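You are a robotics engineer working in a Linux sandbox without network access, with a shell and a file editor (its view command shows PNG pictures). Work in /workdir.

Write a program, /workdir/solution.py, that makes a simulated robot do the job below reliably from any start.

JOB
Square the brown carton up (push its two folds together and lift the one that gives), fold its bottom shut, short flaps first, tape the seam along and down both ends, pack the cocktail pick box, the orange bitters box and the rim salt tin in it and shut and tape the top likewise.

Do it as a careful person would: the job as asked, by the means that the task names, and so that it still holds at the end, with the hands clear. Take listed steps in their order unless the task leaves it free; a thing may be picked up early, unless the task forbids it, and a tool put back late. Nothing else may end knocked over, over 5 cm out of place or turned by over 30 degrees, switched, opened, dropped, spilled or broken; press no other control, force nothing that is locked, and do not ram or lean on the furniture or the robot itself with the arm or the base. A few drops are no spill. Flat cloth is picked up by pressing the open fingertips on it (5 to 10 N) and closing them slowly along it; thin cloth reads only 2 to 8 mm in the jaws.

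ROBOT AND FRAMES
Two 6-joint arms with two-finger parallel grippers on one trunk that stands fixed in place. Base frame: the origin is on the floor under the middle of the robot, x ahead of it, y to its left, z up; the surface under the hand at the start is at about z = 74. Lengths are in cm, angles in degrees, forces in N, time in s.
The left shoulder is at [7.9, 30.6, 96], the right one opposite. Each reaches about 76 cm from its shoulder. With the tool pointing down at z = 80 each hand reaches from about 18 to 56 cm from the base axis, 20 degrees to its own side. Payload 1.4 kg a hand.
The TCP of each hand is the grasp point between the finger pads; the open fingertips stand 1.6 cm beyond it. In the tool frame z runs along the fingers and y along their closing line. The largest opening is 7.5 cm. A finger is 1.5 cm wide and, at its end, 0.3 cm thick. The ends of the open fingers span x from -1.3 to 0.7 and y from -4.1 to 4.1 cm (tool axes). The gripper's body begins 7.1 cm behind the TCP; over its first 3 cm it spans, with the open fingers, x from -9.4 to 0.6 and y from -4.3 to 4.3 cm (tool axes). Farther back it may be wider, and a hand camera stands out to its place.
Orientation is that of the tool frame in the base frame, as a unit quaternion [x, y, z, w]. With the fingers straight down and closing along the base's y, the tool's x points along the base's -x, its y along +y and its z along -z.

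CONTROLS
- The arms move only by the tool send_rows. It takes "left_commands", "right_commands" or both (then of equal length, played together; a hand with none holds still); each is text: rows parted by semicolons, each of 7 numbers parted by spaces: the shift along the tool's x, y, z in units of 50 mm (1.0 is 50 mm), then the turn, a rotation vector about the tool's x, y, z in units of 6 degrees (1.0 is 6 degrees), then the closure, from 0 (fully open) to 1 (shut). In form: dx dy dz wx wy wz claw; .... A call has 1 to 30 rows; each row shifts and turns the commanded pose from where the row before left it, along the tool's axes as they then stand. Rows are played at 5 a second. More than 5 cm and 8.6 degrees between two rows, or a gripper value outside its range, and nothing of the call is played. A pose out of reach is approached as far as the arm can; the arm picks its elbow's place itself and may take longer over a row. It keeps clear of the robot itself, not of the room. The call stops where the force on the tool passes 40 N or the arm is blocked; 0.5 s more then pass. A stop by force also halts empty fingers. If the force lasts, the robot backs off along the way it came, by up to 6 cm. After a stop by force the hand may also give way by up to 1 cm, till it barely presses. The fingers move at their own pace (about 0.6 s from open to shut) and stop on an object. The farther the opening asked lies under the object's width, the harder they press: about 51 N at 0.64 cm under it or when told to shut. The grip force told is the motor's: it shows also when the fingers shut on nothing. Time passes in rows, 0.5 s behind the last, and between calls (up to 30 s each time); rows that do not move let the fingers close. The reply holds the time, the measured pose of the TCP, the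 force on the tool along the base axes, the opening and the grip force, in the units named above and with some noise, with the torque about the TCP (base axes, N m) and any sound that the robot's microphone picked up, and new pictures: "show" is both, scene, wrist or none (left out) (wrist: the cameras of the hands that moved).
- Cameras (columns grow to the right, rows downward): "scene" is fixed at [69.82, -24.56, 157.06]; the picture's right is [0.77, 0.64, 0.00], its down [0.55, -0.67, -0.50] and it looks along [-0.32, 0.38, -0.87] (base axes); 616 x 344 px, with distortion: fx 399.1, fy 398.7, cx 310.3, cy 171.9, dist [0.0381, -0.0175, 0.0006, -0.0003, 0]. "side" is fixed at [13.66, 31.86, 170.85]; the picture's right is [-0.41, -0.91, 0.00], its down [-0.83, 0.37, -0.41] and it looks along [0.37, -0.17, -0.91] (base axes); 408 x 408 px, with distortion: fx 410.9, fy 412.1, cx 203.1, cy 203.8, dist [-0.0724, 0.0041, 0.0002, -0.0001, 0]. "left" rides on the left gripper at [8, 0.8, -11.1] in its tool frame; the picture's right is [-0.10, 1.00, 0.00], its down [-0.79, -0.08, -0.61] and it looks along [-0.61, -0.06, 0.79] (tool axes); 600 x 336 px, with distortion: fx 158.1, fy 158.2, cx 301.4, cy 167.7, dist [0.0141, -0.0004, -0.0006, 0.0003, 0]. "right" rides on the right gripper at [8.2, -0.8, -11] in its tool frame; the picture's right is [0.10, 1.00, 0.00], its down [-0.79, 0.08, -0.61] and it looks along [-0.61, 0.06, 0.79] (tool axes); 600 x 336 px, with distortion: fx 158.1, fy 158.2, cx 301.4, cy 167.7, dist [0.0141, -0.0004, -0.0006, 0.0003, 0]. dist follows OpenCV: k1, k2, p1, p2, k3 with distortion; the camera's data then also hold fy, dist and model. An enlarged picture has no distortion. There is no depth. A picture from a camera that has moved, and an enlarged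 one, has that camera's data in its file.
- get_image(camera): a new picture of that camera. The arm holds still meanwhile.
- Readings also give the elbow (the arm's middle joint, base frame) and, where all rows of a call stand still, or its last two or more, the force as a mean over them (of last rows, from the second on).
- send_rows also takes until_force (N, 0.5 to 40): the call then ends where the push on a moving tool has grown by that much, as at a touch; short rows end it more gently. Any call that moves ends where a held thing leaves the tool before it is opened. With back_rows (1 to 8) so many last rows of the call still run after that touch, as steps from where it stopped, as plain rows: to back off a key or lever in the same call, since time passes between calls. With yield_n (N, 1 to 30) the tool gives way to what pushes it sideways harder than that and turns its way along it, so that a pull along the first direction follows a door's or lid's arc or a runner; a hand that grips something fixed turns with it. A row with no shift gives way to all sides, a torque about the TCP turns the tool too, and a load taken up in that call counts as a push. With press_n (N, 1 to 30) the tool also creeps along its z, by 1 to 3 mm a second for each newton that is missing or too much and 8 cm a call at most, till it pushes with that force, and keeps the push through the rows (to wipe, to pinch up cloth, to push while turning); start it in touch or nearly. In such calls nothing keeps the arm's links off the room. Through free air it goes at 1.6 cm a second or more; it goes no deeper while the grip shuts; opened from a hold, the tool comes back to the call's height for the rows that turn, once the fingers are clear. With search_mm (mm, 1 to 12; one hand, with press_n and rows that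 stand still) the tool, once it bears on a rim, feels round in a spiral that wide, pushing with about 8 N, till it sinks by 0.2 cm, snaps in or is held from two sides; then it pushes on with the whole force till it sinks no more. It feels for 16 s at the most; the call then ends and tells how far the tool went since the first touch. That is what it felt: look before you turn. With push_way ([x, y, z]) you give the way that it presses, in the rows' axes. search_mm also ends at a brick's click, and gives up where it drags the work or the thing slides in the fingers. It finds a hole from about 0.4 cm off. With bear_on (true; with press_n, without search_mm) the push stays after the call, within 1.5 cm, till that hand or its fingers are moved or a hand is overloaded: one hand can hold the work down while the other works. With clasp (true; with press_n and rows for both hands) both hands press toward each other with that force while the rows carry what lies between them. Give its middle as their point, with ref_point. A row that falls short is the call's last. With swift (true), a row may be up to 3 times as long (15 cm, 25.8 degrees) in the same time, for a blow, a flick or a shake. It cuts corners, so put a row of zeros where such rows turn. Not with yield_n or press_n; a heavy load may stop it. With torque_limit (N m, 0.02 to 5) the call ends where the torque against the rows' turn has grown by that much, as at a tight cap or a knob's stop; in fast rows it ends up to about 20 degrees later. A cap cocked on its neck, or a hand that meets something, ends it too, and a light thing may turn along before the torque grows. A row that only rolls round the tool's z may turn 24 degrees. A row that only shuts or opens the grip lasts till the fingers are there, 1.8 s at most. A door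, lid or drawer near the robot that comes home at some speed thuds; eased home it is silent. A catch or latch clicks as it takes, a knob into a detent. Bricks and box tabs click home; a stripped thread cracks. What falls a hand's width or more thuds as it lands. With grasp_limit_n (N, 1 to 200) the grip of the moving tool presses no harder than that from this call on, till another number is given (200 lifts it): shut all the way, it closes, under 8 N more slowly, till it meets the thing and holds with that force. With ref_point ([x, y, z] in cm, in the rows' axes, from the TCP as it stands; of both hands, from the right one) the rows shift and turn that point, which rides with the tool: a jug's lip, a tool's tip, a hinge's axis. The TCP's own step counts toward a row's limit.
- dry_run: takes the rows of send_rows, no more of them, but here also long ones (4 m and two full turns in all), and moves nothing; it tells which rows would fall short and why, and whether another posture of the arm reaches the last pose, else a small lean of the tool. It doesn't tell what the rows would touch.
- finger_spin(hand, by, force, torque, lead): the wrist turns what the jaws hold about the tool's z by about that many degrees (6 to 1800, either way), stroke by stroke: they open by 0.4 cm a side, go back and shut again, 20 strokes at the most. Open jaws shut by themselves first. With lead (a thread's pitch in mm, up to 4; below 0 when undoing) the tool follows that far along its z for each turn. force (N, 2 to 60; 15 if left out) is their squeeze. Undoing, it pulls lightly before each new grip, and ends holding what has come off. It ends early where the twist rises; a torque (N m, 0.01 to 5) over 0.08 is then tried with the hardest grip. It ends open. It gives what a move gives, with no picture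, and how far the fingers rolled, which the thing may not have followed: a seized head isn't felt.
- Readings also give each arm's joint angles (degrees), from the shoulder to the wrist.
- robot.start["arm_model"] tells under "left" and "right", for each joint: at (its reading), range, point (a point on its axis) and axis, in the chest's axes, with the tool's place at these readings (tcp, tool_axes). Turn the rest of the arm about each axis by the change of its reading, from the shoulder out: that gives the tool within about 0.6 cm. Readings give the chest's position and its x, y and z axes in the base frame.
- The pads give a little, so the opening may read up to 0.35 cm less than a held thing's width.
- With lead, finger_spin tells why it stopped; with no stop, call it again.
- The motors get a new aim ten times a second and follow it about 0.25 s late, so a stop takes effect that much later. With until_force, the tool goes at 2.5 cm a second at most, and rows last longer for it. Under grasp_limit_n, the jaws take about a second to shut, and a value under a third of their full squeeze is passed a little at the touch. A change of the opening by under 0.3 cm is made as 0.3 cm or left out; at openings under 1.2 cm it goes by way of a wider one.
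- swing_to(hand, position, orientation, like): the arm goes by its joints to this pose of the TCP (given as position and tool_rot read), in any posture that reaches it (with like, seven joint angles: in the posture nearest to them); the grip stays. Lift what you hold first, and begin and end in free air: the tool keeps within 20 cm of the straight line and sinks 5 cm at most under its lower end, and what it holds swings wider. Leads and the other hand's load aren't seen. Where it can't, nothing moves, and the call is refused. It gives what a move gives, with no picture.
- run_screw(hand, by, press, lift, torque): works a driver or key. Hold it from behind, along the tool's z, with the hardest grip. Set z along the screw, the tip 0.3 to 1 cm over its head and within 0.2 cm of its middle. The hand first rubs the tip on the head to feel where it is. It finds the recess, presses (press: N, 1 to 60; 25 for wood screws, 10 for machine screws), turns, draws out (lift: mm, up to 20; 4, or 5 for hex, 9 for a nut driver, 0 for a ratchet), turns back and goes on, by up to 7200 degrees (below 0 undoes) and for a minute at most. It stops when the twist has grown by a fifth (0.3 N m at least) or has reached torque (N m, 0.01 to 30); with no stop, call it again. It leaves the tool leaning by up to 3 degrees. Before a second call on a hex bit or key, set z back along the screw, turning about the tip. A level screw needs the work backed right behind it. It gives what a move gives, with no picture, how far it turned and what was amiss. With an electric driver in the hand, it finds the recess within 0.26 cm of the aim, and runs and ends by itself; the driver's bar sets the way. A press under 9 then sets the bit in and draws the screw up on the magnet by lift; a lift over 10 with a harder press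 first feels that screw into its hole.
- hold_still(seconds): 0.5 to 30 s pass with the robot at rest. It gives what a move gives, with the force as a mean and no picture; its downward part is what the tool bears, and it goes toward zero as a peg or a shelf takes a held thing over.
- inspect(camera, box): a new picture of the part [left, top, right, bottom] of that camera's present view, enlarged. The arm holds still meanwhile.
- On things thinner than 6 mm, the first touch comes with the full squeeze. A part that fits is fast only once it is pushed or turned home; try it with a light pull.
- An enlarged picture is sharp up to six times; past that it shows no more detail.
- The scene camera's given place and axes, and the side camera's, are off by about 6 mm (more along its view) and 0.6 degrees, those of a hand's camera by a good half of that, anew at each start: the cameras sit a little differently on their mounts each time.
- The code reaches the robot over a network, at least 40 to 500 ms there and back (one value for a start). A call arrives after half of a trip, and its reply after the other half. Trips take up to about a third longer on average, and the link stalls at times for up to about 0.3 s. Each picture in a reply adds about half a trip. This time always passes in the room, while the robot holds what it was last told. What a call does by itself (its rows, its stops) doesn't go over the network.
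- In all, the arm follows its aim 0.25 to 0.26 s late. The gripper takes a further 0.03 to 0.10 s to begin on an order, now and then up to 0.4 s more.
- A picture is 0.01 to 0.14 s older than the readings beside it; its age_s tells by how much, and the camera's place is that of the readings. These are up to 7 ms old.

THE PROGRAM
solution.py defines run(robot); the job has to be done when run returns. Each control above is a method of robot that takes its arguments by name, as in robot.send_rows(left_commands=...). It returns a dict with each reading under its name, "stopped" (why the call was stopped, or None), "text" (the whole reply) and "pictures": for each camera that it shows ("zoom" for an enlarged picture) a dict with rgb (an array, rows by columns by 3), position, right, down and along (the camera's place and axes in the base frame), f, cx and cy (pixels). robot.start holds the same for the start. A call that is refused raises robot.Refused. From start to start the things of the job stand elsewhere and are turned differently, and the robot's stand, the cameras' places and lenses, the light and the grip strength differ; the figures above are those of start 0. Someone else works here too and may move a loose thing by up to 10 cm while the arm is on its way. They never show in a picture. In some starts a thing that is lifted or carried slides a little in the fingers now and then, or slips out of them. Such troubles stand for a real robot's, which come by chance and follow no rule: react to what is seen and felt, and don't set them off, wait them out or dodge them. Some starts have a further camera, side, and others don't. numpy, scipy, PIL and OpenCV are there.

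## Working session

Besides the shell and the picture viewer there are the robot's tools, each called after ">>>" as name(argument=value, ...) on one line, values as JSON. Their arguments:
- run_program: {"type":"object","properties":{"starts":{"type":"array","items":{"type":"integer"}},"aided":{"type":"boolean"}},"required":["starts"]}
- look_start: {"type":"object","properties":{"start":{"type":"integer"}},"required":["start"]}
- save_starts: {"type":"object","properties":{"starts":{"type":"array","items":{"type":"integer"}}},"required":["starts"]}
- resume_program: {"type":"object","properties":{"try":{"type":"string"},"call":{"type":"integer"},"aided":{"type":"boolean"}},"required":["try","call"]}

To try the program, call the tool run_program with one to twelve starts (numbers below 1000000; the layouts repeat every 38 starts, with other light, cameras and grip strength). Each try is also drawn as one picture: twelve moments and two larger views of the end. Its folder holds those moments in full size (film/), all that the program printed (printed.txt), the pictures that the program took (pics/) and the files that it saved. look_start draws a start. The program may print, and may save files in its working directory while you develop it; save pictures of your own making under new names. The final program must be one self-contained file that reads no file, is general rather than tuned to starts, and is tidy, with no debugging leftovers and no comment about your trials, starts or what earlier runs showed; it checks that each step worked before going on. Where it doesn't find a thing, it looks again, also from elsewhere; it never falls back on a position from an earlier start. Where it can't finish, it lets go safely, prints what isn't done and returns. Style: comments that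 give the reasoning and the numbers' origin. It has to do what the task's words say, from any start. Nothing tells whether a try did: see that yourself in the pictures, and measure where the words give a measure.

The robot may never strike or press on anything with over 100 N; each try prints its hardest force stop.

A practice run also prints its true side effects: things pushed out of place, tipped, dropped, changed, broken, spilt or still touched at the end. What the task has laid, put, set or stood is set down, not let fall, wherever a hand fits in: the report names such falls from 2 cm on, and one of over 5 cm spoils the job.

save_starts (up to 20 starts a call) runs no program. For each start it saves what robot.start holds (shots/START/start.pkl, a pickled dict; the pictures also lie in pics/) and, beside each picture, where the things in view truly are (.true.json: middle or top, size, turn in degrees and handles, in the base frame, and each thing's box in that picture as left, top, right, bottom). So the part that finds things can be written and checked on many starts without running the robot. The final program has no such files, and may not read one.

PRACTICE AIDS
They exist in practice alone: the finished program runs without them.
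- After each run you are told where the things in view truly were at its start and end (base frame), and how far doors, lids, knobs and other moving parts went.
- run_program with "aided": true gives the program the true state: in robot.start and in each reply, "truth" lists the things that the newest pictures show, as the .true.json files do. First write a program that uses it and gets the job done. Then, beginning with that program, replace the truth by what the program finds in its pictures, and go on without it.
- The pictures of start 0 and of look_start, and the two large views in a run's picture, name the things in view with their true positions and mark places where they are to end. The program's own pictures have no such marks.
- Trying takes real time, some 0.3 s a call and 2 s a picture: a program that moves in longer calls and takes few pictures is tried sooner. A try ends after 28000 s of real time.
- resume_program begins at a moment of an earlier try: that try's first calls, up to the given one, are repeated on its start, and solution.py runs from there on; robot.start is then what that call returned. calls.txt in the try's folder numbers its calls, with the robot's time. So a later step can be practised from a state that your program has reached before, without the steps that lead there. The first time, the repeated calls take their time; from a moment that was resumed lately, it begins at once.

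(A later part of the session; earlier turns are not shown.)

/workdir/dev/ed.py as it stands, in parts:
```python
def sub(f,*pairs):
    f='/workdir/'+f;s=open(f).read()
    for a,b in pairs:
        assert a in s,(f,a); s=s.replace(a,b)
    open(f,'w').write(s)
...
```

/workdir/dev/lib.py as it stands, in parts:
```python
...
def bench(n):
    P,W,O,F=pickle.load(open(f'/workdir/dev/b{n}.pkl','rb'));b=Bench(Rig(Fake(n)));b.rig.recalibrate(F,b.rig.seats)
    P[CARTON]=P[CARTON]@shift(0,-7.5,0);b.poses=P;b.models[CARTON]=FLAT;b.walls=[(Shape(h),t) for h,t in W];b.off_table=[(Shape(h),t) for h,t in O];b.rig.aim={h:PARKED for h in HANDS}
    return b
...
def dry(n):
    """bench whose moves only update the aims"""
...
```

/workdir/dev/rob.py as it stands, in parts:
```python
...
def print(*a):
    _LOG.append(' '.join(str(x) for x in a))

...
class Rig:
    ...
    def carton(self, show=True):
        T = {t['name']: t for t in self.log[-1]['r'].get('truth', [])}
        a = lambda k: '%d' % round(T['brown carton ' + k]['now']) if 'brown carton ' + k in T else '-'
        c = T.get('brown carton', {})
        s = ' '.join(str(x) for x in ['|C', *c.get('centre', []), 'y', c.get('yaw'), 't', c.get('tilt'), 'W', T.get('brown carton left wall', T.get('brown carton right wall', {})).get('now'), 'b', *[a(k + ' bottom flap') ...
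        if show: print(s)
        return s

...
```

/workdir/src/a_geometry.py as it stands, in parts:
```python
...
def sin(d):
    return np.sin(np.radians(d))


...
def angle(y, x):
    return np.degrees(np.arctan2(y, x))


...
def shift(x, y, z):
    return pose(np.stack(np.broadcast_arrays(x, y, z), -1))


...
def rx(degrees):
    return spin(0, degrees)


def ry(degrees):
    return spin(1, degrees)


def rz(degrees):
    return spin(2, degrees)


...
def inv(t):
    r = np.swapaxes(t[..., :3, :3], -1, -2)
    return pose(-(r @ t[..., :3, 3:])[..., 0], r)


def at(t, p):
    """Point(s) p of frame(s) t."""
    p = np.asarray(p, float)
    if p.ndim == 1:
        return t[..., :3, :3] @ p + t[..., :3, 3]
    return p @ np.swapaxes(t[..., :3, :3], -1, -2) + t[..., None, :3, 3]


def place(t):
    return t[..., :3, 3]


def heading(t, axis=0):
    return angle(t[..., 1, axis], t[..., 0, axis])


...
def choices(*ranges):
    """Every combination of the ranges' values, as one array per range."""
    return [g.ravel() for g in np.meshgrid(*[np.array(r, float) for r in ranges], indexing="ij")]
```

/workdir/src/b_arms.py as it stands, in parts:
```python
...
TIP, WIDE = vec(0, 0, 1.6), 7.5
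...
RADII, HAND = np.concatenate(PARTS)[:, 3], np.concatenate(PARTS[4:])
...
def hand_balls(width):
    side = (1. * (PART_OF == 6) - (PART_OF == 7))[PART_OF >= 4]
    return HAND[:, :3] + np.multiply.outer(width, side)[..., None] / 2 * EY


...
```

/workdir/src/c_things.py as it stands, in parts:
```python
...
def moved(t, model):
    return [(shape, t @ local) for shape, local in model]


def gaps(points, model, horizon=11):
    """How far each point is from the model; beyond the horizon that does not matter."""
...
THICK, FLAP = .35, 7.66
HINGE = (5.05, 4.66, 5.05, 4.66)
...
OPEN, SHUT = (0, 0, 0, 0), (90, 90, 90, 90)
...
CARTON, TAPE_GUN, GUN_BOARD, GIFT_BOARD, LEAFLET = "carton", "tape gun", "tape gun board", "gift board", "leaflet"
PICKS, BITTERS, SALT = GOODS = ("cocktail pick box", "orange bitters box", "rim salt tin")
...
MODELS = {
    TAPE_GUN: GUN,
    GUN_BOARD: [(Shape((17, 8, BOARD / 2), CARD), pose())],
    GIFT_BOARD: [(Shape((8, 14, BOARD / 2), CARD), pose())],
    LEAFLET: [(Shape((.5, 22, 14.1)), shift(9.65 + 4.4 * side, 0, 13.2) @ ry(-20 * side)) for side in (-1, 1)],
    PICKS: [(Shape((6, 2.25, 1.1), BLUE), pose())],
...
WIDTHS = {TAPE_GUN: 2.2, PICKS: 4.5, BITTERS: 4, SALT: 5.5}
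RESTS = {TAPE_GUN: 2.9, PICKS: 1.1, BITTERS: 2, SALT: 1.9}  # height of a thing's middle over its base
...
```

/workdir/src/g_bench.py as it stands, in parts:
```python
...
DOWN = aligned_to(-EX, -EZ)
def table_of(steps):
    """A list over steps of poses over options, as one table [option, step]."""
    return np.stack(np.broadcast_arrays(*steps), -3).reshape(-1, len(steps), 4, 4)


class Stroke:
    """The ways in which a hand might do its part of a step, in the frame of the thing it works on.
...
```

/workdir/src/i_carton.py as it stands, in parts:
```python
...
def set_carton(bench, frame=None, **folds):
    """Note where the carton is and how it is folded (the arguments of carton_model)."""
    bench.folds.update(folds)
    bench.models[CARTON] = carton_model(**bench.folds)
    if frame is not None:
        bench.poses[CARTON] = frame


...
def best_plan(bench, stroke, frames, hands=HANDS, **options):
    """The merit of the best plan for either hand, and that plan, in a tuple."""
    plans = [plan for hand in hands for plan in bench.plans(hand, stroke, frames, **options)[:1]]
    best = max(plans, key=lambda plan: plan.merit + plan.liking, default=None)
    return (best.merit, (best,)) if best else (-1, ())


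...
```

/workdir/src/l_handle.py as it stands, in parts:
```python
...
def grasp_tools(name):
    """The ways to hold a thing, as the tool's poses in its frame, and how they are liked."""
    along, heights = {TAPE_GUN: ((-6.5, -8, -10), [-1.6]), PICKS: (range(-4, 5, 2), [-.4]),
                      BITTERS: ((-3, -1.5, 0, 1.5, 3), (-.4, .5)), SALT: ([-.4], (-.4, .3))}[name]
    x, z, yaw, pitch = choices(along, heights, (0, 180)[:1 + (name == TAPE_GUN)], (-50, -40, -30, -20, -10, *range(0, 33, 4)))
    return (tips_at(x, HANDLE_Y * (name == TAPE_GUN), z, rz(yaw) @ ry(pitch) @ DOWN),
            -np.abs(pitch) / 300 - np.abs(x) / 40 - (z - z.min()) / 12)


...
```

```bash
cd /workdir && cat src/d_seeing.py src/h_survey.py
```

```text
# ---------------------------------------------------------------- seeing

class View:
    """A picture, the camera's pose as told and as found (eye), and how the robot stood."""

    def __init__(self, camera, picture, stance):
        self.camera, self.stance = camera, stance
        self.rgb = np.array(picture["rgb"], np.float32)
        # Where the red is burnt out, it is restored as for brown: as far over green as that is over blue.
        red, green, blue = self.rgb.transpose(2, 0, 1)
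        red += np.clip((red - 240) / 10, 0, 1) * np.maximum(2 * green - blue - red, 0)
        soft = cv2.GaussianBlur(self.rgb, (0, 0), .8) + 6
        self.chroma = -1.5 * np.diff(soft) / soft.sum(-1, keepdims=True)
        axes = np.column_stack([picture[k] for k in ("right", "down", "along")])
        self.eye = self.told = pose(picture["position"], Rotation.from_matrix(axes).as_matrix())
        self.focus = vec(picture["f"], picture.get("fy", picture["f"]))
        self.centre = vec(picture["cx"], picture["cy"]) - .5  # counted from the first pixel's middle
        self.lens = picture.get("dist", [0] * 5)
        self.balls = self.radii = None

    def settle(self, arms, seats):
        """Place the camera and the robot's balls by a calibration."""
        if self.camera in HANDS:
            self.eye = hand_eye(arms[self.camera], self.stance[self.camera][0], self.told)
        else:
            self.eye = self.told @ nudge(seats[self.camera])
        balls = np.concatenate([Body(arms[hand], width).balls(read + arms[hand].misreading(read))
                                for hand, (read, width) in self.stance.items()])
        radii = np.tile(RADII, 2)
        away = norm(balls - place(self.eye)) > radii + 2.5  # the rest is this very camera's housing
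        self.balls, self.radii = balls[away], radii[away] + .3
        return self

    def project(self, points, eye=None):
        eye = self.eye if eye is None else eye
        local = (points - place(eye)) @ eye[:3, :3]
        depth = np.maximum(local[..., 2], .25 * norm(local[..., :2]) + 1e-6)  # behind: off the picture
        x, y = local[..., 0] / depth, local[..., 1] / depth
        k1, k2, p1, p2, k3 = self.lens
        r = np.minimum(x * x + y * y, 1.3 * dot(self.centre, self.centre) / self.focus[0] ** 2)
        scale = 1 + r * (k1 + r * (k2 + r * k3)) + 2 * (p1 * y + p2 * x)
        return self.centre + self.focus * np.stack([x * scale + p2 * r, y * scale + p1 * r], -1)

    def read(self, image, pixels):
        """The image at a table of pixels."""
        return cv2.remap(image, pixels.astype(np.float32), None, cv2.INTER_LINEAR, borderMode=cv2.BORDER_REPLICATE)

    def shows(self, points, others=()):
        """Which of the points are in the picture, and behind neither the robot nor the others."""
        pixels, eye = self.project(points), place(self.eye)
        seen = ((pixels > 3) & (pixels < vec(*self.rgb.shape[1::-1]) - 4)).all(-1)
        rays, balls = points[seen] - eye, self.balls - eye
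        along = (unit(rays) @ balls.T).astype(np.float32)
        hidden = ((along > np.sqrt(dot(balls, balls) - self.radii ** 2)) & (along < norm(rays)[:, None])).any(1)
        seen[seen] = ~hidden & (first_hit(eye, rays, TRUNK + list(others)) > 1)
        return seen


def hand_eye(arm, read, told):
    """Where a hand's camera truly is when the motors read so and it is told to be there."""
    return arm.tool(read + arm.misreading(read)) @ inv(Arm(arm.hand).tool(read)) @ told @ arm.camera_seat


def first_hit(eye, rays, model):
    nearest = np.full(len(rays), np.inf)
    for shape, t in model:
        nearest = np.minimum(nearest, shape.hit((eye - place(t)) @ t[:3, :3], rays @ t[:3, :3]))
    return nearest


def likeness(chroma, colour):
    """1 at the colour, falling to 0 at 65 % of its distance from grey."""
    colour = np.asarray(colour)
    return np.clip(2 - norm(chroma - colour) / (.325 * norm(colour)), 0, 1)


class Outline:
    """Points on the edges at which a view should show a model against another colour."""

    def __init__(self, view, model, others=()):
        self.view, eye, rows = view, place(view.eye), []
        for i, (shape, t) in enumerate(model):
            if shape.colour is None:
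                continue
            sight = unit((eye - place(t)) @ t[:3, :3] - shape.points)
            rim = dot(sight, shape.face_a) * dot(sight, shape.face_b) < 0
            local, out = shape.points[rim], unit(np.cross(sight, shape.ways)[rim])
            out *= np.sign(dot(out, (shape.face_a + shape.face_b)[rim]))[:, None]
            rows.append(np.column_stack([np.full(len(local), i), local, at(t, local), out @ t[:3, :3].T,
                                         shape.ways[rim] @ t[:3, :3].T, np.tile(shape.colour, (len(local), 1))]))
        rows = np.concatenate(rows)
        points, out = rows[:, 4:7], rows[:, 7:10]
        solids = list(model) + list(others)
        keep = view.shows(points + .05 * out, solids)
        for colour in {shape.colour for shape, _ in model} - {None}:
            alike = [(shape, t) for shape, t in solids if shape.colour == colour]
            mine = keep & (rows[:, 13:] == colour).all(1)
            for step in (.2, .8):
                keep[mine] &= np.isinf(first_hit(eye, (points + step * out)[mine] - eye, alike))
        part, self.local, self.points, self.out, ways, self.colour = np.split(rows[keep], (1, 4, 7, 10, 13), 1)
        self.part = part[:, 0].astype(int)
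        self.pixels = view.project(self.points)
        along = unit(view.project(self.points + .05 * ways) - self.pixels)
        self.normal = along[:, ::-1] * (1, -1)
        scale = dot(view.project(self.points + .05 * self.out) - self.pixels, self.normal) / .05
        self.normal *= np.sign(scale)[:, None]
        self.scale = np.abs(scale)  # pixels per cm
        self.found = np.zeros(len(self.part), bool)

    def match(self, reach):
        """Move each pixel, by up to reach cm along its normal, to where the model's colour ends."""
        if not len(self.part):
            return self
        view, index = self.view, np.arange(len(self.part))
        blur = np.maximum(1.2, .1 * self.scale)[:, None] * self.normal
        steps = np.linspace(-1, 1, 41) * np.maximum(reach * self.scale, 1.5)[:, None]
        line = self.pixels[:, None] + steps[..., None] * self.normal[:, None]
        inside, outside = [norm(view.read(view.chroma, line + s * blur[:, None]) - self.colour[:, None])
                           / norm(self.colour)[:, None] for s in (-1.4, 1.4)]
        contrast = np.minimum(outside, 1) - np.maximum(inside, .15)
        best = (contrast * (1 - .35 * np.abs(np.linspace(-1, 1, 41)))).argmax(1)
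        self.found = contrast[index, best] > .2
        # Chromaticity leans toward the brighter side, so the exact place is that of the raw colours' step.
        fine = np.linspace(-2.2, 2.2, 23)
        pixels = line[index, best]
        for _ in range(2):
            profile = view.read(view.rgb, pixels[:, None] + fine[:, None] * blur[:, None])
            tint = dot(np.diff(profile), self.colour[:, None])
            rise = np.maximum(np.diff(tint, axis=1), 0) ** 2 + 1e-9
            pixels = pixels + blur * (rise @ (fine[1:] - .1) / rise.sum(1))[:, None]
        self.pixels = pixels
        return self

    def misses(self, model, eye=None):
        """How far, in cm, the model's edges lie from the pixels that were found."""
        t = np.array([t for _, t in model])[self.part]
        points = (t[:, :3, :3] @ self.local[..., None])[..., 0] + place(t)
        return (dot(self.view.project(points, eye) - self.pixels, self.normal) / self.scale)[self.found]


def solve(misses, x, spread, scale, noise=.15):
    """One robust Gauss-Newton step. x is expected near 0, within spread; misses beyond scale fade out."""
    e = misses(x)
    slopes = np.array([(misses(x + d) - e) / .01 for d in .01 * np.eye(len(x))]).T
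    prior, step = np.diag((noise / np.asarray(spread, float)) ** 2), 0 * x
    for widen in (3, 2, 1.4, 1, 1, 1):
        weight = 1 / (1 + ((e + slopes @ step) / (scale * widen)) ** 2) ** 2
        step = -np.linalg.solve(slopes.T @ (slopes * weight[:, None]) + prior, slopes.T @ (weight * e) + prior @ x)
    return x + step


def fit(build, spread, views, others=(), reaches=(1.5, .8, .4, .3)):
    """The parameters x for which the model build(x) matches the views.

    Also returns the share and the number of the outline's points that agree to 2 mm.
    """
    x = np.zeros(len(spread))
    for reach in reaches:
        outlines = [Outline(view, build(x), others).match(reach) for view in views]

        def misses(x):
            model = build(x)
            return np.concatenate([outline.misses(model) for outline in outlines])

        x = solve(misses, x, spread, reach / 2)
    agreed = int((np.abs(misses(x)) < .2).sum())
    return x, agreed / max(1, sum(len(outline.part) for outline in outlines)), agreed


def ground(middle, radius, height):
    """A square table of points, 1 cm apart, at one height."""
    steps = np.arange(-radius, radius + 1.)
    return np.stack(np.broadcast_arrays(middle[0] + steps[:, None], middle[1] + steps, height), -1)


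def chart(views, points, colour, others=()):
    """How much of the colour the views show at the points, on average; a little where none sees."""
    total, count = .1, .3
    for view in views:
        seen = view.shows(points, others)
        total, count = total + seen * likeness(view.read(view.chroma, view.project(points)), colour), count + seen
    return total / count


def guesses(model, views, middle, radius, turns, others=(), count=4):
    """Poses around the middle at which level slices through a model have its colours, and the rim has not."""
    size = int(max(norm(at(t, shape.points)[:, :2]).max() for shape, t in model if shape.colour)) + 4
    slices = {(shape.colour, round(at(t, shape.points)[:, 2].max())): at(t, shape.points)[:, 2].max()
              for shape, t in model if shape.colour}
    scores = 0
    for (colour, _), height in slices.items():
        found = chart(views, ground(middle, radius + size, middle[2] + height), colour, others)
        alike = [part for part in model if part[0].colour == colour]
        layer = []
        for turn in turns:
            distance = gaps(ground((0, 0), size, height), moved(rz(turn), alike))
            inside, rim = distance < .5, (distance > 1.2) & (distance < 3.2)
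            stencil = inside / inside.sum() - rim / rim.sum()
            layer.append(cv2.filter2D(found, -1, stencil * np.sqrt(inside.sum()))[size:-size, size:-size])
        scores = scores + np.array(layer)
    poses = []
    for _ in range(count):
        k, i, j = np.unravel_index(scores.argmax(), scores.shape)
        poses.append(pose(middle + vec(i - radius, j - radius, 0)) @ rz(turns[k]))
        scores[np.abs(wrap(np.array(turns) - turns[k])) < 25, max(i - 3, 0):i + 4, max(j - 3, 0):j + 4] = -np.inf
    return poses


def slid(t, x):
    """The pose t, shifted by x[:2] and turned by x[2] on the table."""
    return pose(place(t) + (x[0], x[1], 0), rz(x[2])[:3, :3] @ t[:3, :3])


def find(model, views, middle, radius, turns, others=()):
    """The best pose for a thing that lies somewhere around the middle, and the share of its outline that agrees."""
    results = []
    for guess in guesses(model, views, middle, radius, turns, others):
        x, share, count = fit(lambda x: moved(slid(guess, x), model), (2, 2, 10), views, others)
        results.append((count / (count / max(share, .01) + 15), slid(guess, x)))
        if results[-1][0] > .7:
            break
    return max(results, key=first)[::-1]


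# ---------------------------------------------------------------- the survey

CAMERA = shift(8, 0, -11) @ ry(-37.5) @ rz(90)  # a hand's camera in the tool's frame


def lookouts(bench, hand, middle, count):
    """Postures, as unlike each other as may be, in which the hand's camera looks down at the middle."""
    rig = bench.rig
    q = bench.random.uniform(LOW + 12, HIGH - 12, (200000, 6))
    q[:, 0] = angle(*(middle - MOUNT[hand])[1::-1]) + q[:, 0] / 3
    eyes = rig.arms[hand].tool(q) @ CAMERA
    x, y, z = at(inv(eyes), middle).T
    # The fingers fill the lower half of the picture.
    aimed = (np.abs(x) < .7 * z) & (np.abs(y + .45 * z) < .22 * z) & (z > 23) & (z < 45)
    sights = place(eyes) - middle
    q = q[aimed & (unit(sights)[:, 2] > .65) & (gaps(middle + sights / 4, TRUNK) > 3)]
    q = q[bench.room(hand)(q) > 3.5]
    chosen = list(q[:1])
    while len(chosen) < min(count, len(q)):
        chosen.append(q[norm((q[:, None] - chosen) / q.std(0)).min(1).argmax()])
    return chosen


def tour(bench, hand, middle, count):
    views, postures = [], lookouts(bench, hand, middle, count)
    while postures:
        bench.go(hand, postures.pop(norm(postures - bench.rig.aim[hand]).argmin()))
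        views.append(bench.rig.view(hand))
    bench.go(hand, PARKED)
    return views


def aligned(view, flat):
    """The flat carton's outline in a view whose camera may be several degrees off; None if it does not show."""
    seeming, _ = find(FLAT, [view], place(flat), 8, heading(flat) + np.arange(-12, 13, 6))
    view.eye = flat @ inv(seeming) @ view.eye
    view.balls = at(flat @ inv(seeming), view.balls)
    model = moved(flat, FLAT)
    for reach in (1.5, .8, .4, .3):
        outline = Outline(view, model).match(reach)
        x = solve(lambda x: outline.misses(model, view.eye @ nudge(x)), np.zeros(6), (2, 2, 2, 4, 4, 4), reach / 2)
        view.balls = at(view.eye @ nudge(x) @ inv(view.eye), view.balls)
        view.eye = view.eye @ nudge(x)
    agreed = (np.abs(outline.misses(model)) < .2).sum()
    return outline if agreed > max(50, .65 * len(outline.part)) else None


def adjust(bench, outlines, names, scales):
    """Fit the arms' faults, the fixed cameras' seats and the named things' places to the outlines."""
    rig, poses = bench.rig, [bench.poses[name] for name in names]
    cameras = list(HANDS) + list(rig.seats)
    x = [rig.arms[hand].faults - FAULTS for hand in HANDS] + list(rig.seats.values()) + [np.zeros(3 * len(names))]
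    cuts = np.cumsum([len(part) for part in x])[:-1]
    spread = np.concatenate(2 * [FAULT_SPREADS] + len(rig.seats) * [(.6, .6, 1, .6, .6, .6)] + len(names) * [(3, 3, 10)])

    @functools.cache
    def model(slides):
        return [part for name, t, slide in zip(names, poses, np.reshape(slides, (-1, 3)))
                for part in moved(slid(t, slide), bench.models[name])]

    @functools.cache
    def seen_by(camera, faults, slides):
        mine = [outline for outline in outlines if outline.view.camera == camera]
        if not mine:
            return []
        told = np.array([outline.view.told for outline in mine])
        if camera in HANDS:
            read = np.array([outline.view.stance[camera][0] for outline in mine])
            eyes = hand_eye(Arm(camera, FAULTS + faults), read, told)
        else:
            eyes = told @ nudge(faults)
        return np.concatenate([outline.misses(model(slides), eye) for outline, eye in zip(mine, eyes)])

    def misses(x):
        *faults, slides = map(tuple, np.split(x, cuts))
        return np.concatenate([seen_by(camera, mine, slides) for camera, mine in zip(cameras, faults)])

    x = np.concatenate(x)
    for scale in scales:
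        x = solve(misses, x, spread, scale, noise=.7)  # neighbouring points err alike, so each counts for little
    left, right, *seats, slides = np.split(x, cuts)
    rig.recalibrate({LEFT: FAULTS + left, RIGHT: FAULTS + right}, dict(zip(rig.seats, seats)))
    bench.poses.update({name: slid(t, slide) for name, t, slide in zip(names, poses, slides.reshape(-1, 3))})


def refine(bench, views, reaches):
    names = [name for name in bench.poses if name != LEAFLET]
    for reach in reaches:
        model, others = bench.solids(LEAFLET), bench.solids(*names)
        outlines = [Outline(view.settle(bench.rig.arms, bench.rig.seats), model, others).match(reach) for view in views]
        adjust(bench, outlines, names, [reach / 2])
    for view in views:
        view.settle(bench.rig.arms, bench.rig.seats)


def edge_points(model):
    return np.concatenate([at(t, shape.points) for shape, t in model if shape.colour])


def top_view(views, points):
    """The median colour that the views show at the points (0 where none does), and how many do."""
    seen = np.array([view.shows(points) for view in views])
    colours = np.sort([view.read(view.rgb, view.project(points)) for view in views] * seen[..., None], 0)
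    count = seen.sum(0)
    return np.take_along_axis(colours, -1 - count[None, ..., None] // 2, 0)[0] + 5, count


def find_room(bench, views, free):
    """Find the two walls of the table's corner and the leaflet. Returns the direction toward the back wall."""
    points = ground((40, 0), 85, TABLE)
    top, count = top_view(views, points)
    near = gaps(points, bench.solids())
    grey = np.median(top[(near > 1.5) & (near < 5) & (count > 2)], 0)
    shades = np.where(count[..., None] > 1, top / grey, np.nan)
    paint = (shades[..., 2] / shades[..., 1]).clip(1.08, 1.25)
    rise = np.nan_to_num(np.stack(np.gradient(paint), -1))

    def wall(direction):
        """The line, beyond what is known to be free, at which the table gives way to blue paint."""
        way = vec(cos(direction), sin(direction), 0)
        nearest = int((free @ way).max())
        sums = np.bincount(np.maximum(np.int32(points @ way + .5) - nearest, 0).ravel(), (rise @ way[:2]).ravel(), 2)[1:]
        return sums.max(), nearest + 1 + sums.argmax()

    lines, ahead = [wall(direction) for direction in range(360)], int(heading(bench.poses[CARTON]))
    back = max(range(ahead - 55, ahead + 56), key=lambda direction: lines[direction][0] + lines[direction + 90][0])
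    bench.walls = [beyond(direction, lines[direction][1]) for direction in (back, back + 90)]

    # The leaflet's foot is a white bar, 44 cm long, with grey table before it and at both its ends.
    white = np.nan_to_num(shades.min(-1) - 1).clip(0, .6)
    possible = (gaps(points, bench.walls) > 10) & (at(rz(-back), points - place(bench.poses[CARTON]))[..., 0] > 10)
    best = []
    for turn in range(back - 50, back + 51, 2):
        x, y, _ = at(rz(-turn), ground((0, 0), 28, 0)).transpose(2, 0, 1)
        bar = (np.abs(x - 1.5) < 1.5) & (np.abs(y) < 22)
        rim = (np.abs(x + 1) < 2.5) & (np.abs(y) < 27) & ((x < -.5) | (np.abs(y) > 23))
        scores = possible * cv2.filter2D(white, -1, bar / bar.sum() - rim / rim.sum())
        best.append((scores.max(), turn, points.reshape(-1, 3)[scores.argmax()]))
    _, turn, foot = max(best)
    bench.poses[LEAFLET] = pose(foot) @ rz(turn) @ shift(-1, 0, 0)  # its lowest strip lies in shadow
    return back


def find_things(bench, views):
    """Add those of the gun, the goods and their boards that show in the views.

    Returns the likeliest places of those that do not show well enough.
    """
    middle, missing = place(bench.poses[CARTON]), {}
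    for name in (PICKS, SALT, BITTERS, TAPE_GUN):
        if name not in bench.poses:
            t, share = find(MODELS[name], views, middle + (BOARD + RESTS[name]) * EZ, 62, TURNS[name], bench.solids())
            note(name, share)
            if share > .3:
                bench.poses[name] = t
            else:
                missing[name] = place(t)
    for name, load in ((GUN_BOARD, TAPE_GUN), (GIFT_BOARD, PICKS)):
        if not missing:
            near = vec(*place(bench.poses[load])[:2], TABLE + BOARD / 2)
            bench.poses[name], _ = find(MODELS[name], views, near, 12, range(0, 180, 8), bench.solids())
    return missing


def survey(bench):
    """Find everything, and learn from the pictures how far the arms are from where they are read."""
    rig = bench.rig
    free = [bench.body(hand).balls(q) for hand in HANDS for q in (rig.aim[hand], PARKED)]
    rig.move({hand: [PARKED] for hand in HANDS}, 22)
    views = [rig.view(camera) for camera in rig.seats]
    flat, share = find(FLAT, views[:1], vec(35, 0, TABLE), 45, range(-80, 81, 8))
    bench.poses[CARTON], bench.models[CARTON] = flat, FLAT
    # Until the room is known, the arms stay high over ground that is known to be free.
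    free = np.concatenate(free + [edge_points(moved(flat, FLAT)), list(itertools.product((-6, 14), (-41, 41), [0]))])
    bench.walls = [beyond(a, (free @ (cos(a), sin(a), 0)).max() + 7) for a in range(0, 360, 20)]
    bench.walls += moved(shift(0, 0, 7), TABLE_TOP)
    middle = place(flat)
    views += [view for hand in HANDS for view in tour(bench, hand, middle, 10)]
    outlines = [outline for outline in (aligned(view, flat) for view in views) if outline]
    for hand in 2 * HANDS:
        if sum(outline.view.camera == hand for outline in outlines) < 5:
            views += (more := tour(bench, hand, middle, 6))
            outlines += [outline for outline in (aligned(view, flat) for view in more) if outline]
    if min(sum(outline.view.camera == hand for outline in outlines) for hand in HANDS) < 3:
        raise Trouble("the flat carton is not found")
    adjust(bench, outlines, [CARTON], (3, 1, .3))
    refine(bench, views, (1.5, 1, .4))

    back = find_room(bench, views, free)
    room, front = rz(back), at(rz(-back), edge_points(bench.solids()))[:, 0].min()
    # In the side wall, from 30 cm before the table, is a door, which needs 17 cm of room.
    side_wall = at(inv(room) @ bench.walls[1][1], -50 * EX)[1]
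    walls = bench.walls + [(Shape((50, 17, 100)), room @ shift(front - 32 - 50, side_wall, 100))]
    bench.walls = walls + moved(shift(0, 0, 10), TABLE_TOP)
    missing = {}
    for aside, deeper in ((33, 3), (45, 10), (25, 20)):
        count = len(views)
        for target in [middle + at(room, (deeper, side * aside, 0)) for side in (1, -1)] + list(missing.values()):
            views += tour(bench, LEFT if at(inv(room), target - middle)[1] > 0 else RIGHT, target, 3)
        missing = find_things(bench, views[:22:3] + views[count:])
        if not missing:
            break
    else:
        raise Trouble("not found: " + ", ".join(missing))
    refine(bench, views, (.8, .4, .3))
    # The table reaches at least as far as what lies on it. Past the job's things, others may lie.
    lying = at(inv(room), edge_points(bench.solids(TAPE_GUN)))
    bench.off_table = [beyond(back + 180, -lying[:, 0].min())]
    bench.walls = walls + [(Shape((200, 50, 6)), room @ shift(0, lying[:, 1].min() - 62, TABLE + 6))]
    set_carton(bench, bench.poses[CARTON] @ LYING)
```

```bash
cd /workdir && cat dev/t21.py dev/F dev/L dev/C dev/ed.py dev/w3.py; cat > /tmp/a2.py <<'E'
import sys;sys.path.insert(0,'/workdir/dev')
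from lib import *
b=dry(0);set_carton(b,shift(38,10,79.22),opening=90,upper=OPEN,lower=SHUT)
for p in (-20,0,20): print(p,(ry(p)@DOWN)[:3,:3].T)
for name in GOODS:
  T,L=grasp_tools(name)
  x,y={PICKS:(-2.6,-3.4),BITTERS:(2.7,2),SALT:(-2.7,6.3)}[name]
  out=[]
  for way in (0,180):
    t=shift(x,y,FLOOR+RESTS[name]+1)@rz(90+way)@T
    lifts=np.linspace(RIM-FLOOR+2,0,12)
    room=gaps(at(shift(0,0,lifts)[:,None]@t,hand_balls(WIDTHS[name]+.8)),b.models[CARTON])-HAND[:,3]
    r=room.min((0,2));i=r.argmax();s,k=np.unravel_index(room[:,i].argmin(),room[:,i].shape)
    print(name,way,r[i],s,HAND[k],'tip',at(T[i],TIP),'pitch',round(angle(-T[i][0,2],-T[i][2,2])))
E
python3 /tmp/a2.py
```

```text
from lib import *
import lib
N=[int(a) for a in sys.argv[2:]] or [a for a in ALL if a not in(9,35)][int(sys.argv[1])::2]
for n in N:
    b=dry(n);t0=time.time();L=[];lib.note=lambda *a:L.append(' '.join('%.2f'%x if isinstance(x,float) else str(x) for x in a if not isinstance(x,list)))
    lib.rolled=lambda b,p,s:(b.play(p,s),True)[1]
    try:
        slide_clear(b);set_carton(b,opening=90);b.rig.aim={h:PARKED for h in HANDS}
        for f in (stand_up,) if os.environ.get("Q") else (stand_up,fold_bottom,tape_seam,turn_over):
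            f(b);L.append('<%s %.0fs>'%(f.__name__,time.time()-t0))
        if os.environ.get("Q"): turn_over(b)
        else: set_carton(b,upper=(52,90,52,90));tape_seam(b)
    except Trouble as e: L.append(repr(e).upper())
    import re
    print(n,re.sub(r'array|np.float64|[\[\]()]| it\b|tape gun|ition',"",'|'.join(x for x in L if x)).replace('1.00','1').replace('  ',' '),'%.0fs'%(time.time()-t0),flush=True)
#!/bin/bash
# log + pictures of the last run
cd /workdir/dev; ./L; if [ -z "$1" ]; then python3 -c "
import cv2,os
d='/workdir/runs/'+sorted(os.listdir('/workdir/runs'))[-1]
cv2.imwrite('/workdir/view/p.png',cv2.imread(d+'/film.png')[:600])"; else python3 pics.py last "$@"; fi
#!/bin/bash
d=/workdir/runs/${1:-$(ls /workdir/runs | tail -1)}; echo $d; sed -E 's/array|np.float64//g; s/([0-9]\.[0-9]{2})[0-9]+/\1/g; s/  +/ /g' $d/log.txt | cut -c1-${2:-200}
#!/usr/bin/env python3
"""C run from to: hands' tips and carton truth per call"""
import sys;sys.path.insert(0,'/workdir/dev')
from lib import *
calls,_=pickle.load(open(sorted(glob.glob('/workdir/runs/'+sys.argv[1]+'*/calls.pkl'))[-1],'rb'));b=load(sys.argv[1]+'*/end.pkl')
np.set_printoptions(precision=1)
for n,k,r in calls:
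    if 'left_position' not in r or not int(sys.argv[2])<=n<=int(sys.argv[3]): continue
    b.rig.reply=r;T={t['name']:t for t in r.get('truth',[])};c=T.get('brown carton',{})
    a = lambda k: '%d' % round(T['brown carton ' + k]['now']) if 'brown carton ' + k in T else '-'
    print(n,*[x for h in HANDS for x in (at(b.rig.tool(h),TIP),r[h+'_width'],np.int32(r[h+'_ft_force']))],'C',*c.get('centre',[]),c.get('yaw'),c.get('tilt'),a('left wall'),*[a(k+e+' flap') for e in(' bottom',' top') for k in ('left', 'right', 'front', 'back')],r.get('stopped') or '')
def sub(f,*pairs):
    f='/workdir/'+f;s=open(f).read()
    for a,b in pairs:
        assert a in s,(f,a); s=s.replace(a,b)
    open(f,'w').write(s)
def cut(f,a,b,new):
    f='/workdir/'+f;s=open(f).read();i=s.index(a);j=s.index(b,i+1) if b else len(s)
    open(f,'w').write(s[:i]+new+s[j:])
_lay=lay_strip
def lay_strip(bench):
    checkpoint(bench,'gun');return _lay(bench)
def main(bench):
    rig=bench.rig
    set_carton(bench,upper=(52,95,52,95))
    tape_seam(bench);checkpoint(bench,'taped')
    for c in rig.seats: zoom(bench,c,place(bench.poses[CARTON]),17)
    turn_over(bench);checkpoint(bench,'flipped')
    for c in rig.seats: zoom(bench,c,place(bench.poses[CARTON]),17)
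-20 [[-0.94  0.   -0.34]
 [ 0.    1.    0.  ]
 [ 0.34  0.   -0.94]]
0 [[-1.  0.  0.]
 [ 0.  1.  0.]
 [ 0.  0. -1.]]
20 [[-0.94  0.    0.34]
 [ 0.    1.    0.  ]
 [-0.34  0.   -0.94]]
cocktail pick box 0 -0.7499999999999998 6 [-4.4  1.4 -4.6  1.6] tip [ 4.   0.  -0.4] pitch 0
cocktail pick box 180 -0.7499999999999998 7 [-4.4 -1.4 -4.6  1.6] tip [-2.   0.  -0.4] pitch -40
orange bitters box 0 -0.5999999999999996 6 [-4.4 -1.4 -4.6  1.6] tip [-3.   0.  -0.4] pitch 12
orange bitters box 180 -0.5999999999999988 6 [-4.4  1.4 -4.6  1.6] tip [-1.5  0.  -0.4] pitch 16
rim salt tin 0 -1.2500000000000002 7 [-0.9  1.4 -5.3  1.5] tip [-0.4  0.  -0.4] pitch 16
rim salt tin 180 -1.3500000000000003 7 [-4.4 -1.4 -4.6  1.6] tip [-0.4  0.  -0.4] pitch -50
```

```bash
cd /workdir && cat > /tmp/a2.py <<'E'
import sys;sys.path.insert(0,'/workdir/dev')
from lib import *
b=dry(0);set_carton(b,shift(38,10,79.22),opening=90,upper=OPEN,lower=SHUT)
def best(name,x,y,packed,drop):
  T,L=grasp_tools(name);res=[]
  g,way,lean=choices(range(len(T)),(0,180),(0,6,12,18))
  g=g.astype(int)
  t=shift(x,y,FLOOR+RESTS[name]+drop+WIDTHS[name]/2*sin(lean))@ry(-np.sign(x)*lean)@rz(90+way)@T[g]
  lifts=np.linspace(RIM-FLOOR+2,0,12)
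  P=at(shift(0,0,lifts)[:,None]@t,hand_balls(WIDTHS[name]+.8))
  room=gaps(P,b.models[CARTON])-HAND[:,3]
  r2=gaps(P[-1],[p for k,t in packed.items() for p in moved(t,MODELS[k])])-HAND[:,3]
  r=np.minimum(room.min((0,2)),r2.min(1)+.3)
  for i in np.argsort(-r)[[0,6]]:
    s,k=np.unravel_index(room[:,i].argmin(),room[:,i].shape)
    print(name[:8],x,y,'way',way[i],'lean',lean[i],'%.2f %.2f'%(room[:,i].min(),r2[i].min()),s,HAND[k],'tip',at(T[g[i]],TIP),'pitch',round(angle(-T[g[i]][0,2],-T[g[i]][2,2])))
for B in ({PICKS:(-2.8,-3.4),BITTERS:(3.2,2),SALT:(-2.7,6.3)},{PICKS:(-2.8,-3.4),SALT:(-2.7,6.3),BITTERS:(3.2,2)},{PICKS:(-2.8,-3.4),SALT:(-2.7,6.3),BITTERS:(3.2,1.3)}):
  packed={}
  for name,(x,y) in B.items():
    best(name,x,y,packed,.4);packed[name]=shift(x,y,FLOOR+RESTS[name])@rz(90)
  print()
E
python3 /tmp/a2.py
```

```text
cocktail -2.8 -3.4 way 0.0 lean 18.0 0.59 95.40 6 [-4.4  1.4 -4.6  1.6] tip [ 0.   0.  -0.4] pitch 16
cocktail -2.8 -3.4 way 180.0 lean 12.0 0.21 95.40 4 [  8.6   0.  -11.8   1.9] tip [ 4.   0.  -0.4] pitch -50
orange b 3.2 2 way 180.0 lean 18.0 0.83 0.92 7 [-4.4  1.4 -4.6  1.6] tip [0.  0.  0.5] pitch 12
orange b 3.2 2 way 180.0 lean 18.0 0.46 0.92 11 [  8.6   0.  -11.8   1.9] tip [1.5 0.  0.5] pitch 4
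rim salt -2.7 6.3 way 180.0 lean 12.0 -0.16 -0.41 11 [  8.6   0.  -11.8   1.9] tip [-0.4  0.   0.3] pitch 12
rim salt -2.7 6.3 way 180.0 lean 18.0 -0.58 -0.50 11 [  5.5   0.  -11.5   1. ] tip [-0.4  0.   0.3] pitch 4

cocktail -2.8 -3.4 way 0.0 lean 18.0 0.59 95.40 6 [-4.4  1.4 -4.6  1.6] tip [ 0.   0.  -0.4] pitch 16
cocktail -2.8 -3.4 way 180.0 lean 12.0 0.21 95.40 4 [  8.6   0.  -11.8   1.9] tip [ 4.   0.  -0.4] pitch -50
rim salt -2.7 6.3 way 180.0 lean 18.0 0.12 2.06 6 [-8.4 -1.2 -4.5  1.3] tip [-0.4  0.   0.3] pitch 24
rim salt -2.7 6.3 way 180.0 lean 12.0 -0.32 2.40 11 [  8.6   0.  -11.8   1.9] tip [-0.4  0.   0.3] pitch 20
orange b 3.2 2 way 180.0 lean 18.0 0.83 0.92 7 [-4.4  1.4 -4.6  1.6] tip [0.  0.  0.5] pitch 12
orange b 3.2 2 way 180.0 lean 18.0 0.46 0.92 11 [  8.6   0.  -11.8   1.9] tip [1.5 0.  0.5] pitch 4

cocktail -2.8 -3.4 way 0.0 lean 18.0 0.59 95.40 6 [-4.4  1.4 -4.6  1.6] tip [ 0.   0.  -0.4] pitch 16
cocktail -2.8 -3.4 way 180.0 lean 12.0 0.21 95.40 4 [  8.6   0.  -11.8   1.9] tip [ 4.   0.  -0.4] pitch -50
rim salt -2.7 6.3 way 180.0 lean 18.0 0.12 2.06 6 [-8.4 -1.2 -4.5  1.3] tip [-0.4  0.   0.3] pitch 24
rim salt -2.7 6.3 way 180.0 lean 12.0 -0.32 2.40 11 [  8.6   0.  -11.8   1.9] tip [-0.4  0.   0.3] pitch 20
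orange b 3.2 1.3 way 180.0 lean 18.0 0.71 0.92 7 [-4.4  1.4 -4.6  1.6] tip [-1.5  0.   0.5] pitch 16
orange b 3.2 1.3 way 180.0 lean 18.0 0.43 0.62 6 [-4.4  1.4 -4.6  1.6] tip [-1.5  0.  -0.4] pitch 16
```

```bash
cd /workdir && dev/L 052_start0 | tail -8; cat > src/n_pack.py <<'E'


# ---------------------------------------------------------------- packing
# The whole hand goes into the carton. It fits only lengthwise, and leaning toward the middle line.
# The two tall goods keep out of the sweep of the short flap at -y, so that this can be creased deep.

FLOOR = -HINGE[1] + THICK / 2
RIM = HINGE[0] + FLAP
BERTHS = {PICKS: (-2.9, -3.4), BITTERS: (3.3, 2), SALT: (-2.7, 6.3)}  # or mirrored across the middle line


def berth(name, side):
    x, y = BERTHS[name]
    return shift(side * x, y, FLOOR + RESTS[name]) @ rz(90)


def packing(bench, name, side):
    """Lower the thing into its berth. It is let go a little high, which keeps the hand's camera off the rim."""
    tools, _ = grasp_tools(name)
    grasps, way, lean, drop = choices(range(len(tools)), (0, 180), (7, 13, 19), (1, 1.5))
    grasps, lifts = grasps.astype(int), np.linspace(RIM - FLOOR + 1.5, 0, 12)
    tools = berth(name, side) @ rx(-lean * np.sign(side * BERTHS[name][0])) @ rz(way) @ tools[grasps]
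    scene = bench.models[CARTON] + [part for other in GOODS[:GOODS.index(name)] for part in moved(berth(other, side), MODELS[other])]
    return Stroke(table_of([shift(0, 0, lift + drop) @ tools for lift in lifts]), len(lifts) * [scene],
                  WIDTHS[name] + .8, touching=0, liking=-drop / 4, grasps=grasps, slack=.3)
E
cat > /tmp/e.py <<'E'
import sys;sys.path.insert(0,'/workdir/dev')
from ed import *
sub('src/l_handle.py',("""PICKS: (range(-4, 5, 2), [-.4]),
                      BITTERS: ((-3, -1.5, 0, 1.5, 3), (-.4, .5)), SALT: ([-.4], (-.4, .3))}[name]""","""PICKS: (np.arange(-3, 3.1, .75), [-.3]),
                      BITTERS: (range(-3, 4), (-.4, .5)), SALT: ([-.2], (-.4, .5))}[name]"""))
E
python3 /tmp/e.py; cat > /tmp/a.py <<'E'
import sys;sys.path.insert(0,'/workdir/dev')
from lib import *
b=dry(0);set_carton(b,shift(38,10,79.22),opening=90,upper=OPEN,lower=SHUT)
S={}
for name in GOODS:
    t0=time.time();s=packing(b,name,1);T,L=grasp_tools(name);print(name,len(s.tools),time.time()-t0);S[name,1]=s;S[name,-1]=packing(b,name,-1)
    for i in np.argsort(-s.merit-s.liking-L[s.grasps])[:24:4]:
        g=T[s.grasps[i]];t=s.tools[i,-1]@inv(g);print('  %.2f'%s.merit[i],place(t)-(0,0,FLOOR+RESTS[name]),round(heading(t)),'lean',round(angle(t[0,2],t[2,2])),'tip',at(g,TIP),'pitch',round(angle(-g[0,2],-g[2,2])))
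b.poses={CARTON:b.poses[CARTON]};b.walls=[]
for x,y in ((30,0),(36,0),(42,0),(30,12),(36,12),(42,12),(42,24)):
  print(x,y,end=': ')
  for h in range(-90,90,15):
    m=max((min(best_plan(b,S[n,side],shift(x,y,79.22)@rz(h+w))[0] for n in GOODS)) for side in (1,-1) for w in (0,180))
    print('%4.1f'%m,end=' ')
  print()
E
python3 /tmp/a.py
```

```text
297 look 0.75 1 [-0. 0.] 92.55 [] err [-0.7 -0.3 0. ] 0.8 |C 45.1 2.8 89.5 y -30.0 t 180 W 87 b 96 - 90 90 t 0 0 1 0
299 |C 44.7 3.8 90.6 y -41.0 t 177 W 87 b 96 - 90 90 t 0 0 1 0
305 look 0.76 1 [0.5 0.3] 92.96 [] err [-0.7 -0.2 0. ] 0.8 |C 44.7 4.0 89.5 y -41.0 t 180 W 87 b 96 - 90 90 t 0 0 1 0
305 carry it 0.91 ['left', 'right']
312 look 0.81 1 [-0. -0.] 92.95 [] err [-0.7 -0.2 0. ] 0.8 |C 44.7 4.0 89.5 y -41.0 t 180 W 87 b - - 90 90 t 0 0 1 0
314 |C 50.1 9.4 79.2 y -44.0 t 90 W 87 b - - 90 90 t 5 4 1 0
320 look 0.78 1 [-0.2 -0. ] 91.80 [] err [-0.7 -0.3 0. ] 0.8 |C 49.9 9.5 79.2 y -44.0 t 90 W 87 b 94 95 90 90 t 1 1 1 0
320 == checkpoint flipped
cocktail pick box 53 0.10898303985595703
  0.73 [-2.9 -3.4  1. ] 90 lean 19 tip [ 1.5  0.  -0.3] pitch 12
  0.59 [-2.9 -3.4  1. ] 90 lean 19 tip [-0.75  0.   -0.3 ] pitch 20
  0.62 [-2.9 -3.4  1.5] 90 lean 19 tip [ 2.25  0.   -0.3 ] pitch 8
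  0.59 [-2.9 -3.4  1.5] 90 lean 19 tip [-0.75  0.   -0.3 ] pitch 20
  0.41 [-2.9 -3.4  1. ] 90 lean 13 tip [ 1.5  0.  -0.3] pitch 12
  0.49 [-2.9 -3.4  1.5] 90 lean 13 tip [ 2.25  0.   -0.3 ] pitch 8
orange bitters box 106 0.17606616020202637
  0.77 [3.3 2.  1. ] -90 lean -19 tip [ 0.   0.  -0.4] pitch 12
  0.79 [3.3 2.  1.5] -90 lean -19 tip [0.  0.  0.5] pitch 12
  0.66 [3.3 2.  1. ] -90 lean -19 tip [-2.   0.   0.5] pitch 20
  0.52 [3.3 2.  1. ] -90 lean -13 tip [1.  0.  0.5] pitch 8
  0.52 [3.3 2.  1. ] 90 lean -13 tip [-3.   0.   0.5] pitch 8
  0.66 [3.3 2.  1.5] -90 lean -19 tip [-3.   0.   0.5] pitch 20
rim salt tin 2 0.026783227920532227
  0.30 [-2.7  6.3  1.5] -90 lean 13 tip [-0.2  0.   0.5] pitch 12
30 0:  0.3  0.3  0.3  0.2 -1.0 -1.0 -1.0 -1.0 -1.0  0.2  0.2  0.3 
36 0:  0.3  0.2 -1.0 -1.0 -1.0 -1.0 -1.0 -1.0 -1.0 -1.0 -1.0  0.2 
42 0: -1.0 -1.0 -1.0 -1.0 -1.0 -1.0 -1.0 -1.0 -1.0 -1.0 -1.0 -1.0 
30 12:  0.3 -1.0 -1.0 -1.0 -1.0 -1.0 -1.0 -1.0 -1.0  0.2  0.2  0.3 
36 12:  0.2 -1.0 -1.0 -1.0 -1.0 -1.0 -1.0 -1.0 -1.0 -1.0 -1.0 -1.0 
42 12: -1.0 -1.0 -1.0 -1.0 -1.0 -1.0 -1.0 -1.0 -1.0 -1.0 -1.0 -1.0 
42 24: -1.0 -1.0 -1.0 -1.0 -1.0 -1.0 -1.0 -1.0 -1.0 -1.0 -1.0 -1.0 
```

```bash
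cd /workdir && cat > /tmp/e.py <<'E'
import sys;sys.path.insert(0,'/workdir/dev')
from ed import *
sub('src/l_handle.py',("SALT: ([-.2], (-.4, .5))","SALT: ([-.2], (-.4, .6))"))
sub('src/n_pack.py',("(0, 180), (7, 13, 19), (1, 1.5))","range(164, 197, 4) if name == SALT else (0, 180), (7, 13, 19), (1, 1.5))"),("(-2.9, -3.4), BITTERS: (3.3, 2), SALT: (-2.7, 6.3)","(-2.7, -3.6), BITTERS: (3.3, 2), SALT: (-2.4, 5.9)"))
E
python3 /tmp/e.py; python3 /tmp/a.py | tail -14; sed -i 's/^S={}/S={};import lib;lib.GOODS=GOODS=(PICKS,SALT,BITTERS)/' /tmp/a.py; python3 /tmp/a.py
```

```text
rim salt tin 39 0.16676688194274902
  0.74 [-2.4  5.9  1.5] -74 lean 7 tip [-0.2  0.   0.6] pitch 20
  0.57 [-2.4  5.9  1.5] -82 lean 7 tip [-0.2  0.   0.6] pitch 20
  0.42 [-2.4  5.9  1.5] -74 lean 7 tip [-0.2  0.   0.6] pitch 8
  0.35 [-2.4  5.9  1.5] -74 lean 13 tip [-0.2  0.   0.6] pitch 8
  0.34 [-2.4  5.9  1.5] -78 lean 13 tip [-0.2  0.   0.6] pitch 12
  0.29 [-2.4  5.9  1.5] -78 lean 13 tip [-0.2  0.   0.6] pitch 8
30 0:  0.4  0.3  0.3  0.2 -1.0 -1.0 -1.0 -1.0 -1.0  0.2  0.2  0.3 
36 0:  0.3  0.2 -1.0 -1.0 -1.0 -1.0 -1.0 -1.0 -1.0 -1.0 -1.0  0.2 
42 0: -1.0 -1.0 -1.0 -1.0 -1.0 -1.0 -1.0 -1.0 -1.0 -1.0 -1.0 -1.0 
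30 12:  0.3 -1.0 -1.0 -1.0 -1.0 -1.0 -1.0 -1.0  0.2  0.2  0.2  0.3 
36 12:  0.3 -1.0 -1.0 -1.0 -1.0 -1.0 -1.0 -1.0 -1.0  0.2  0.2  0.3 
42 12: -1.0 -1.0 -1.0 -1.0 -1.0 -1.0 -1.0 -1.0 -1.0 -1.0 -1.0  0.2 
42 24: -1.0 -1.0 -1.0 -1.0 -1.0 -1.0 -1.0 -1.0 -1.0 -1.0 -1.0 -1.0 
cocktail pick box 66 0.12642693519592285
  0.78 [-2.7 -3.6  1. ] 90 lean 19 tip [ 1.5  0.  -0.3] pitch 12
  0.60 [-2.7 -3.6  1. ] 90 lean 13 tip [ 2.25  0.   -0.3 ] pitch 8
  0.57 [-2.7 -3.6  1. ] 90 lean 19 tip [-1.5  0.  -0.3] pitch 24
  0.60 [-2.7 -3.6  1.5] 90 lean 19 tip [ 0.75  0.   -0.3 ] pitch 16
  0.44 [-2.7 -3.6  1. ] 90 lean 13 tip [ 3.   0.  -0.3] pitch 4
  0.50 [-2.7 -3.6  1.5] 90 lean 13 tip [ 0.   0.  -0.3] pitch 16
rim salt tin 145 0.17327260971069336
  1.00 [-2.4  5.9  1. ] -74 lean 7 tip [-0.2  0.   0.6] pitch 24
  1.00 [-2.4  5.9  1.5] -74 lean 7 tip [-0.2  0.   0.6] pitch 24
  0.74 [-2.4  5.9  1. ] -78 lean 7 tip [-0.2  0.  -0.4] pitch 28
  0.88 [-2.4  5.9  1.5] -74 lean 7 tip [-0.2  0.   0.6] pitch 20
  0.67 [-2.4  5.9  1. ] -74 lean 7 tip [-0.2  0.  -0.4] pitch 28
  0.62 [-2.4  5.9  1. ] -74 lean 7 tip [-0.2  0.  -0.4] pitch 24
orange bitters box 103 0.2069988250732422
  0.77 [3.3 2.  1. ] -90 lean -19 tip [ 0.   0.  -0.4] pitch 12
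  0.79 [3.3 2.  1.5] -90 lean -19 tip [0.  0.  0.5] pitch 12
  0.66 [3.3 2.  1. ] -90 lean -19 tip [-2.   0.   0.5] pitch 20
  0.52 [3.3 2.  1. ] -90 lean -13 tip [1.  0.  0.5] pitch 8
  0.52 [3.3 2.  1. ] 90 lean -13 tip [-3.   0.   0.5] pitch 8
  0.52 [3.3 2.  1.5] 90 lean -19 tip [-3.   0.  -0.4] pitch 8
30 0:  0.4  0.3  0.3  0.2 -1.0 -1.0 -1.0 -1.0 -1.0  0.2  0.2  0.3 
36 0:  0.3  0.2 -1.0 -1.0 -1.0 -1.0 -1.0 -1.0 -1.0 -1.0 -1.0  0.2 
42 0: -1.0 -1.0 -1.0 -1.0 -1.0 -1.0 -1.0 -1.0 -1.0 -1.0 -1.0 -1.0 
30 12:  0.3 -1.0 -1.0 -1.0 -1.0 -1.0 -1.0 -1.0  0.2  0.2  0.2  0.3 
36 12:  0.3 -1.0 -1.0 -1.0 -1.0 -1.0 -1.0 -1.0 -1.0  0.2  0.2  0.3 
42 12: -1.0 -1.0 -1.0 -1.0 -1.0 -1.0 -1.0 -1.0 -1.0 -1.0 -1.0  0.2 
42 24: -1.0 -1.0 -1.0 -1.0 -1.0 -1.0 -1.0 -1.0 -1.0 -1.0 -1.0 -1.0 
```

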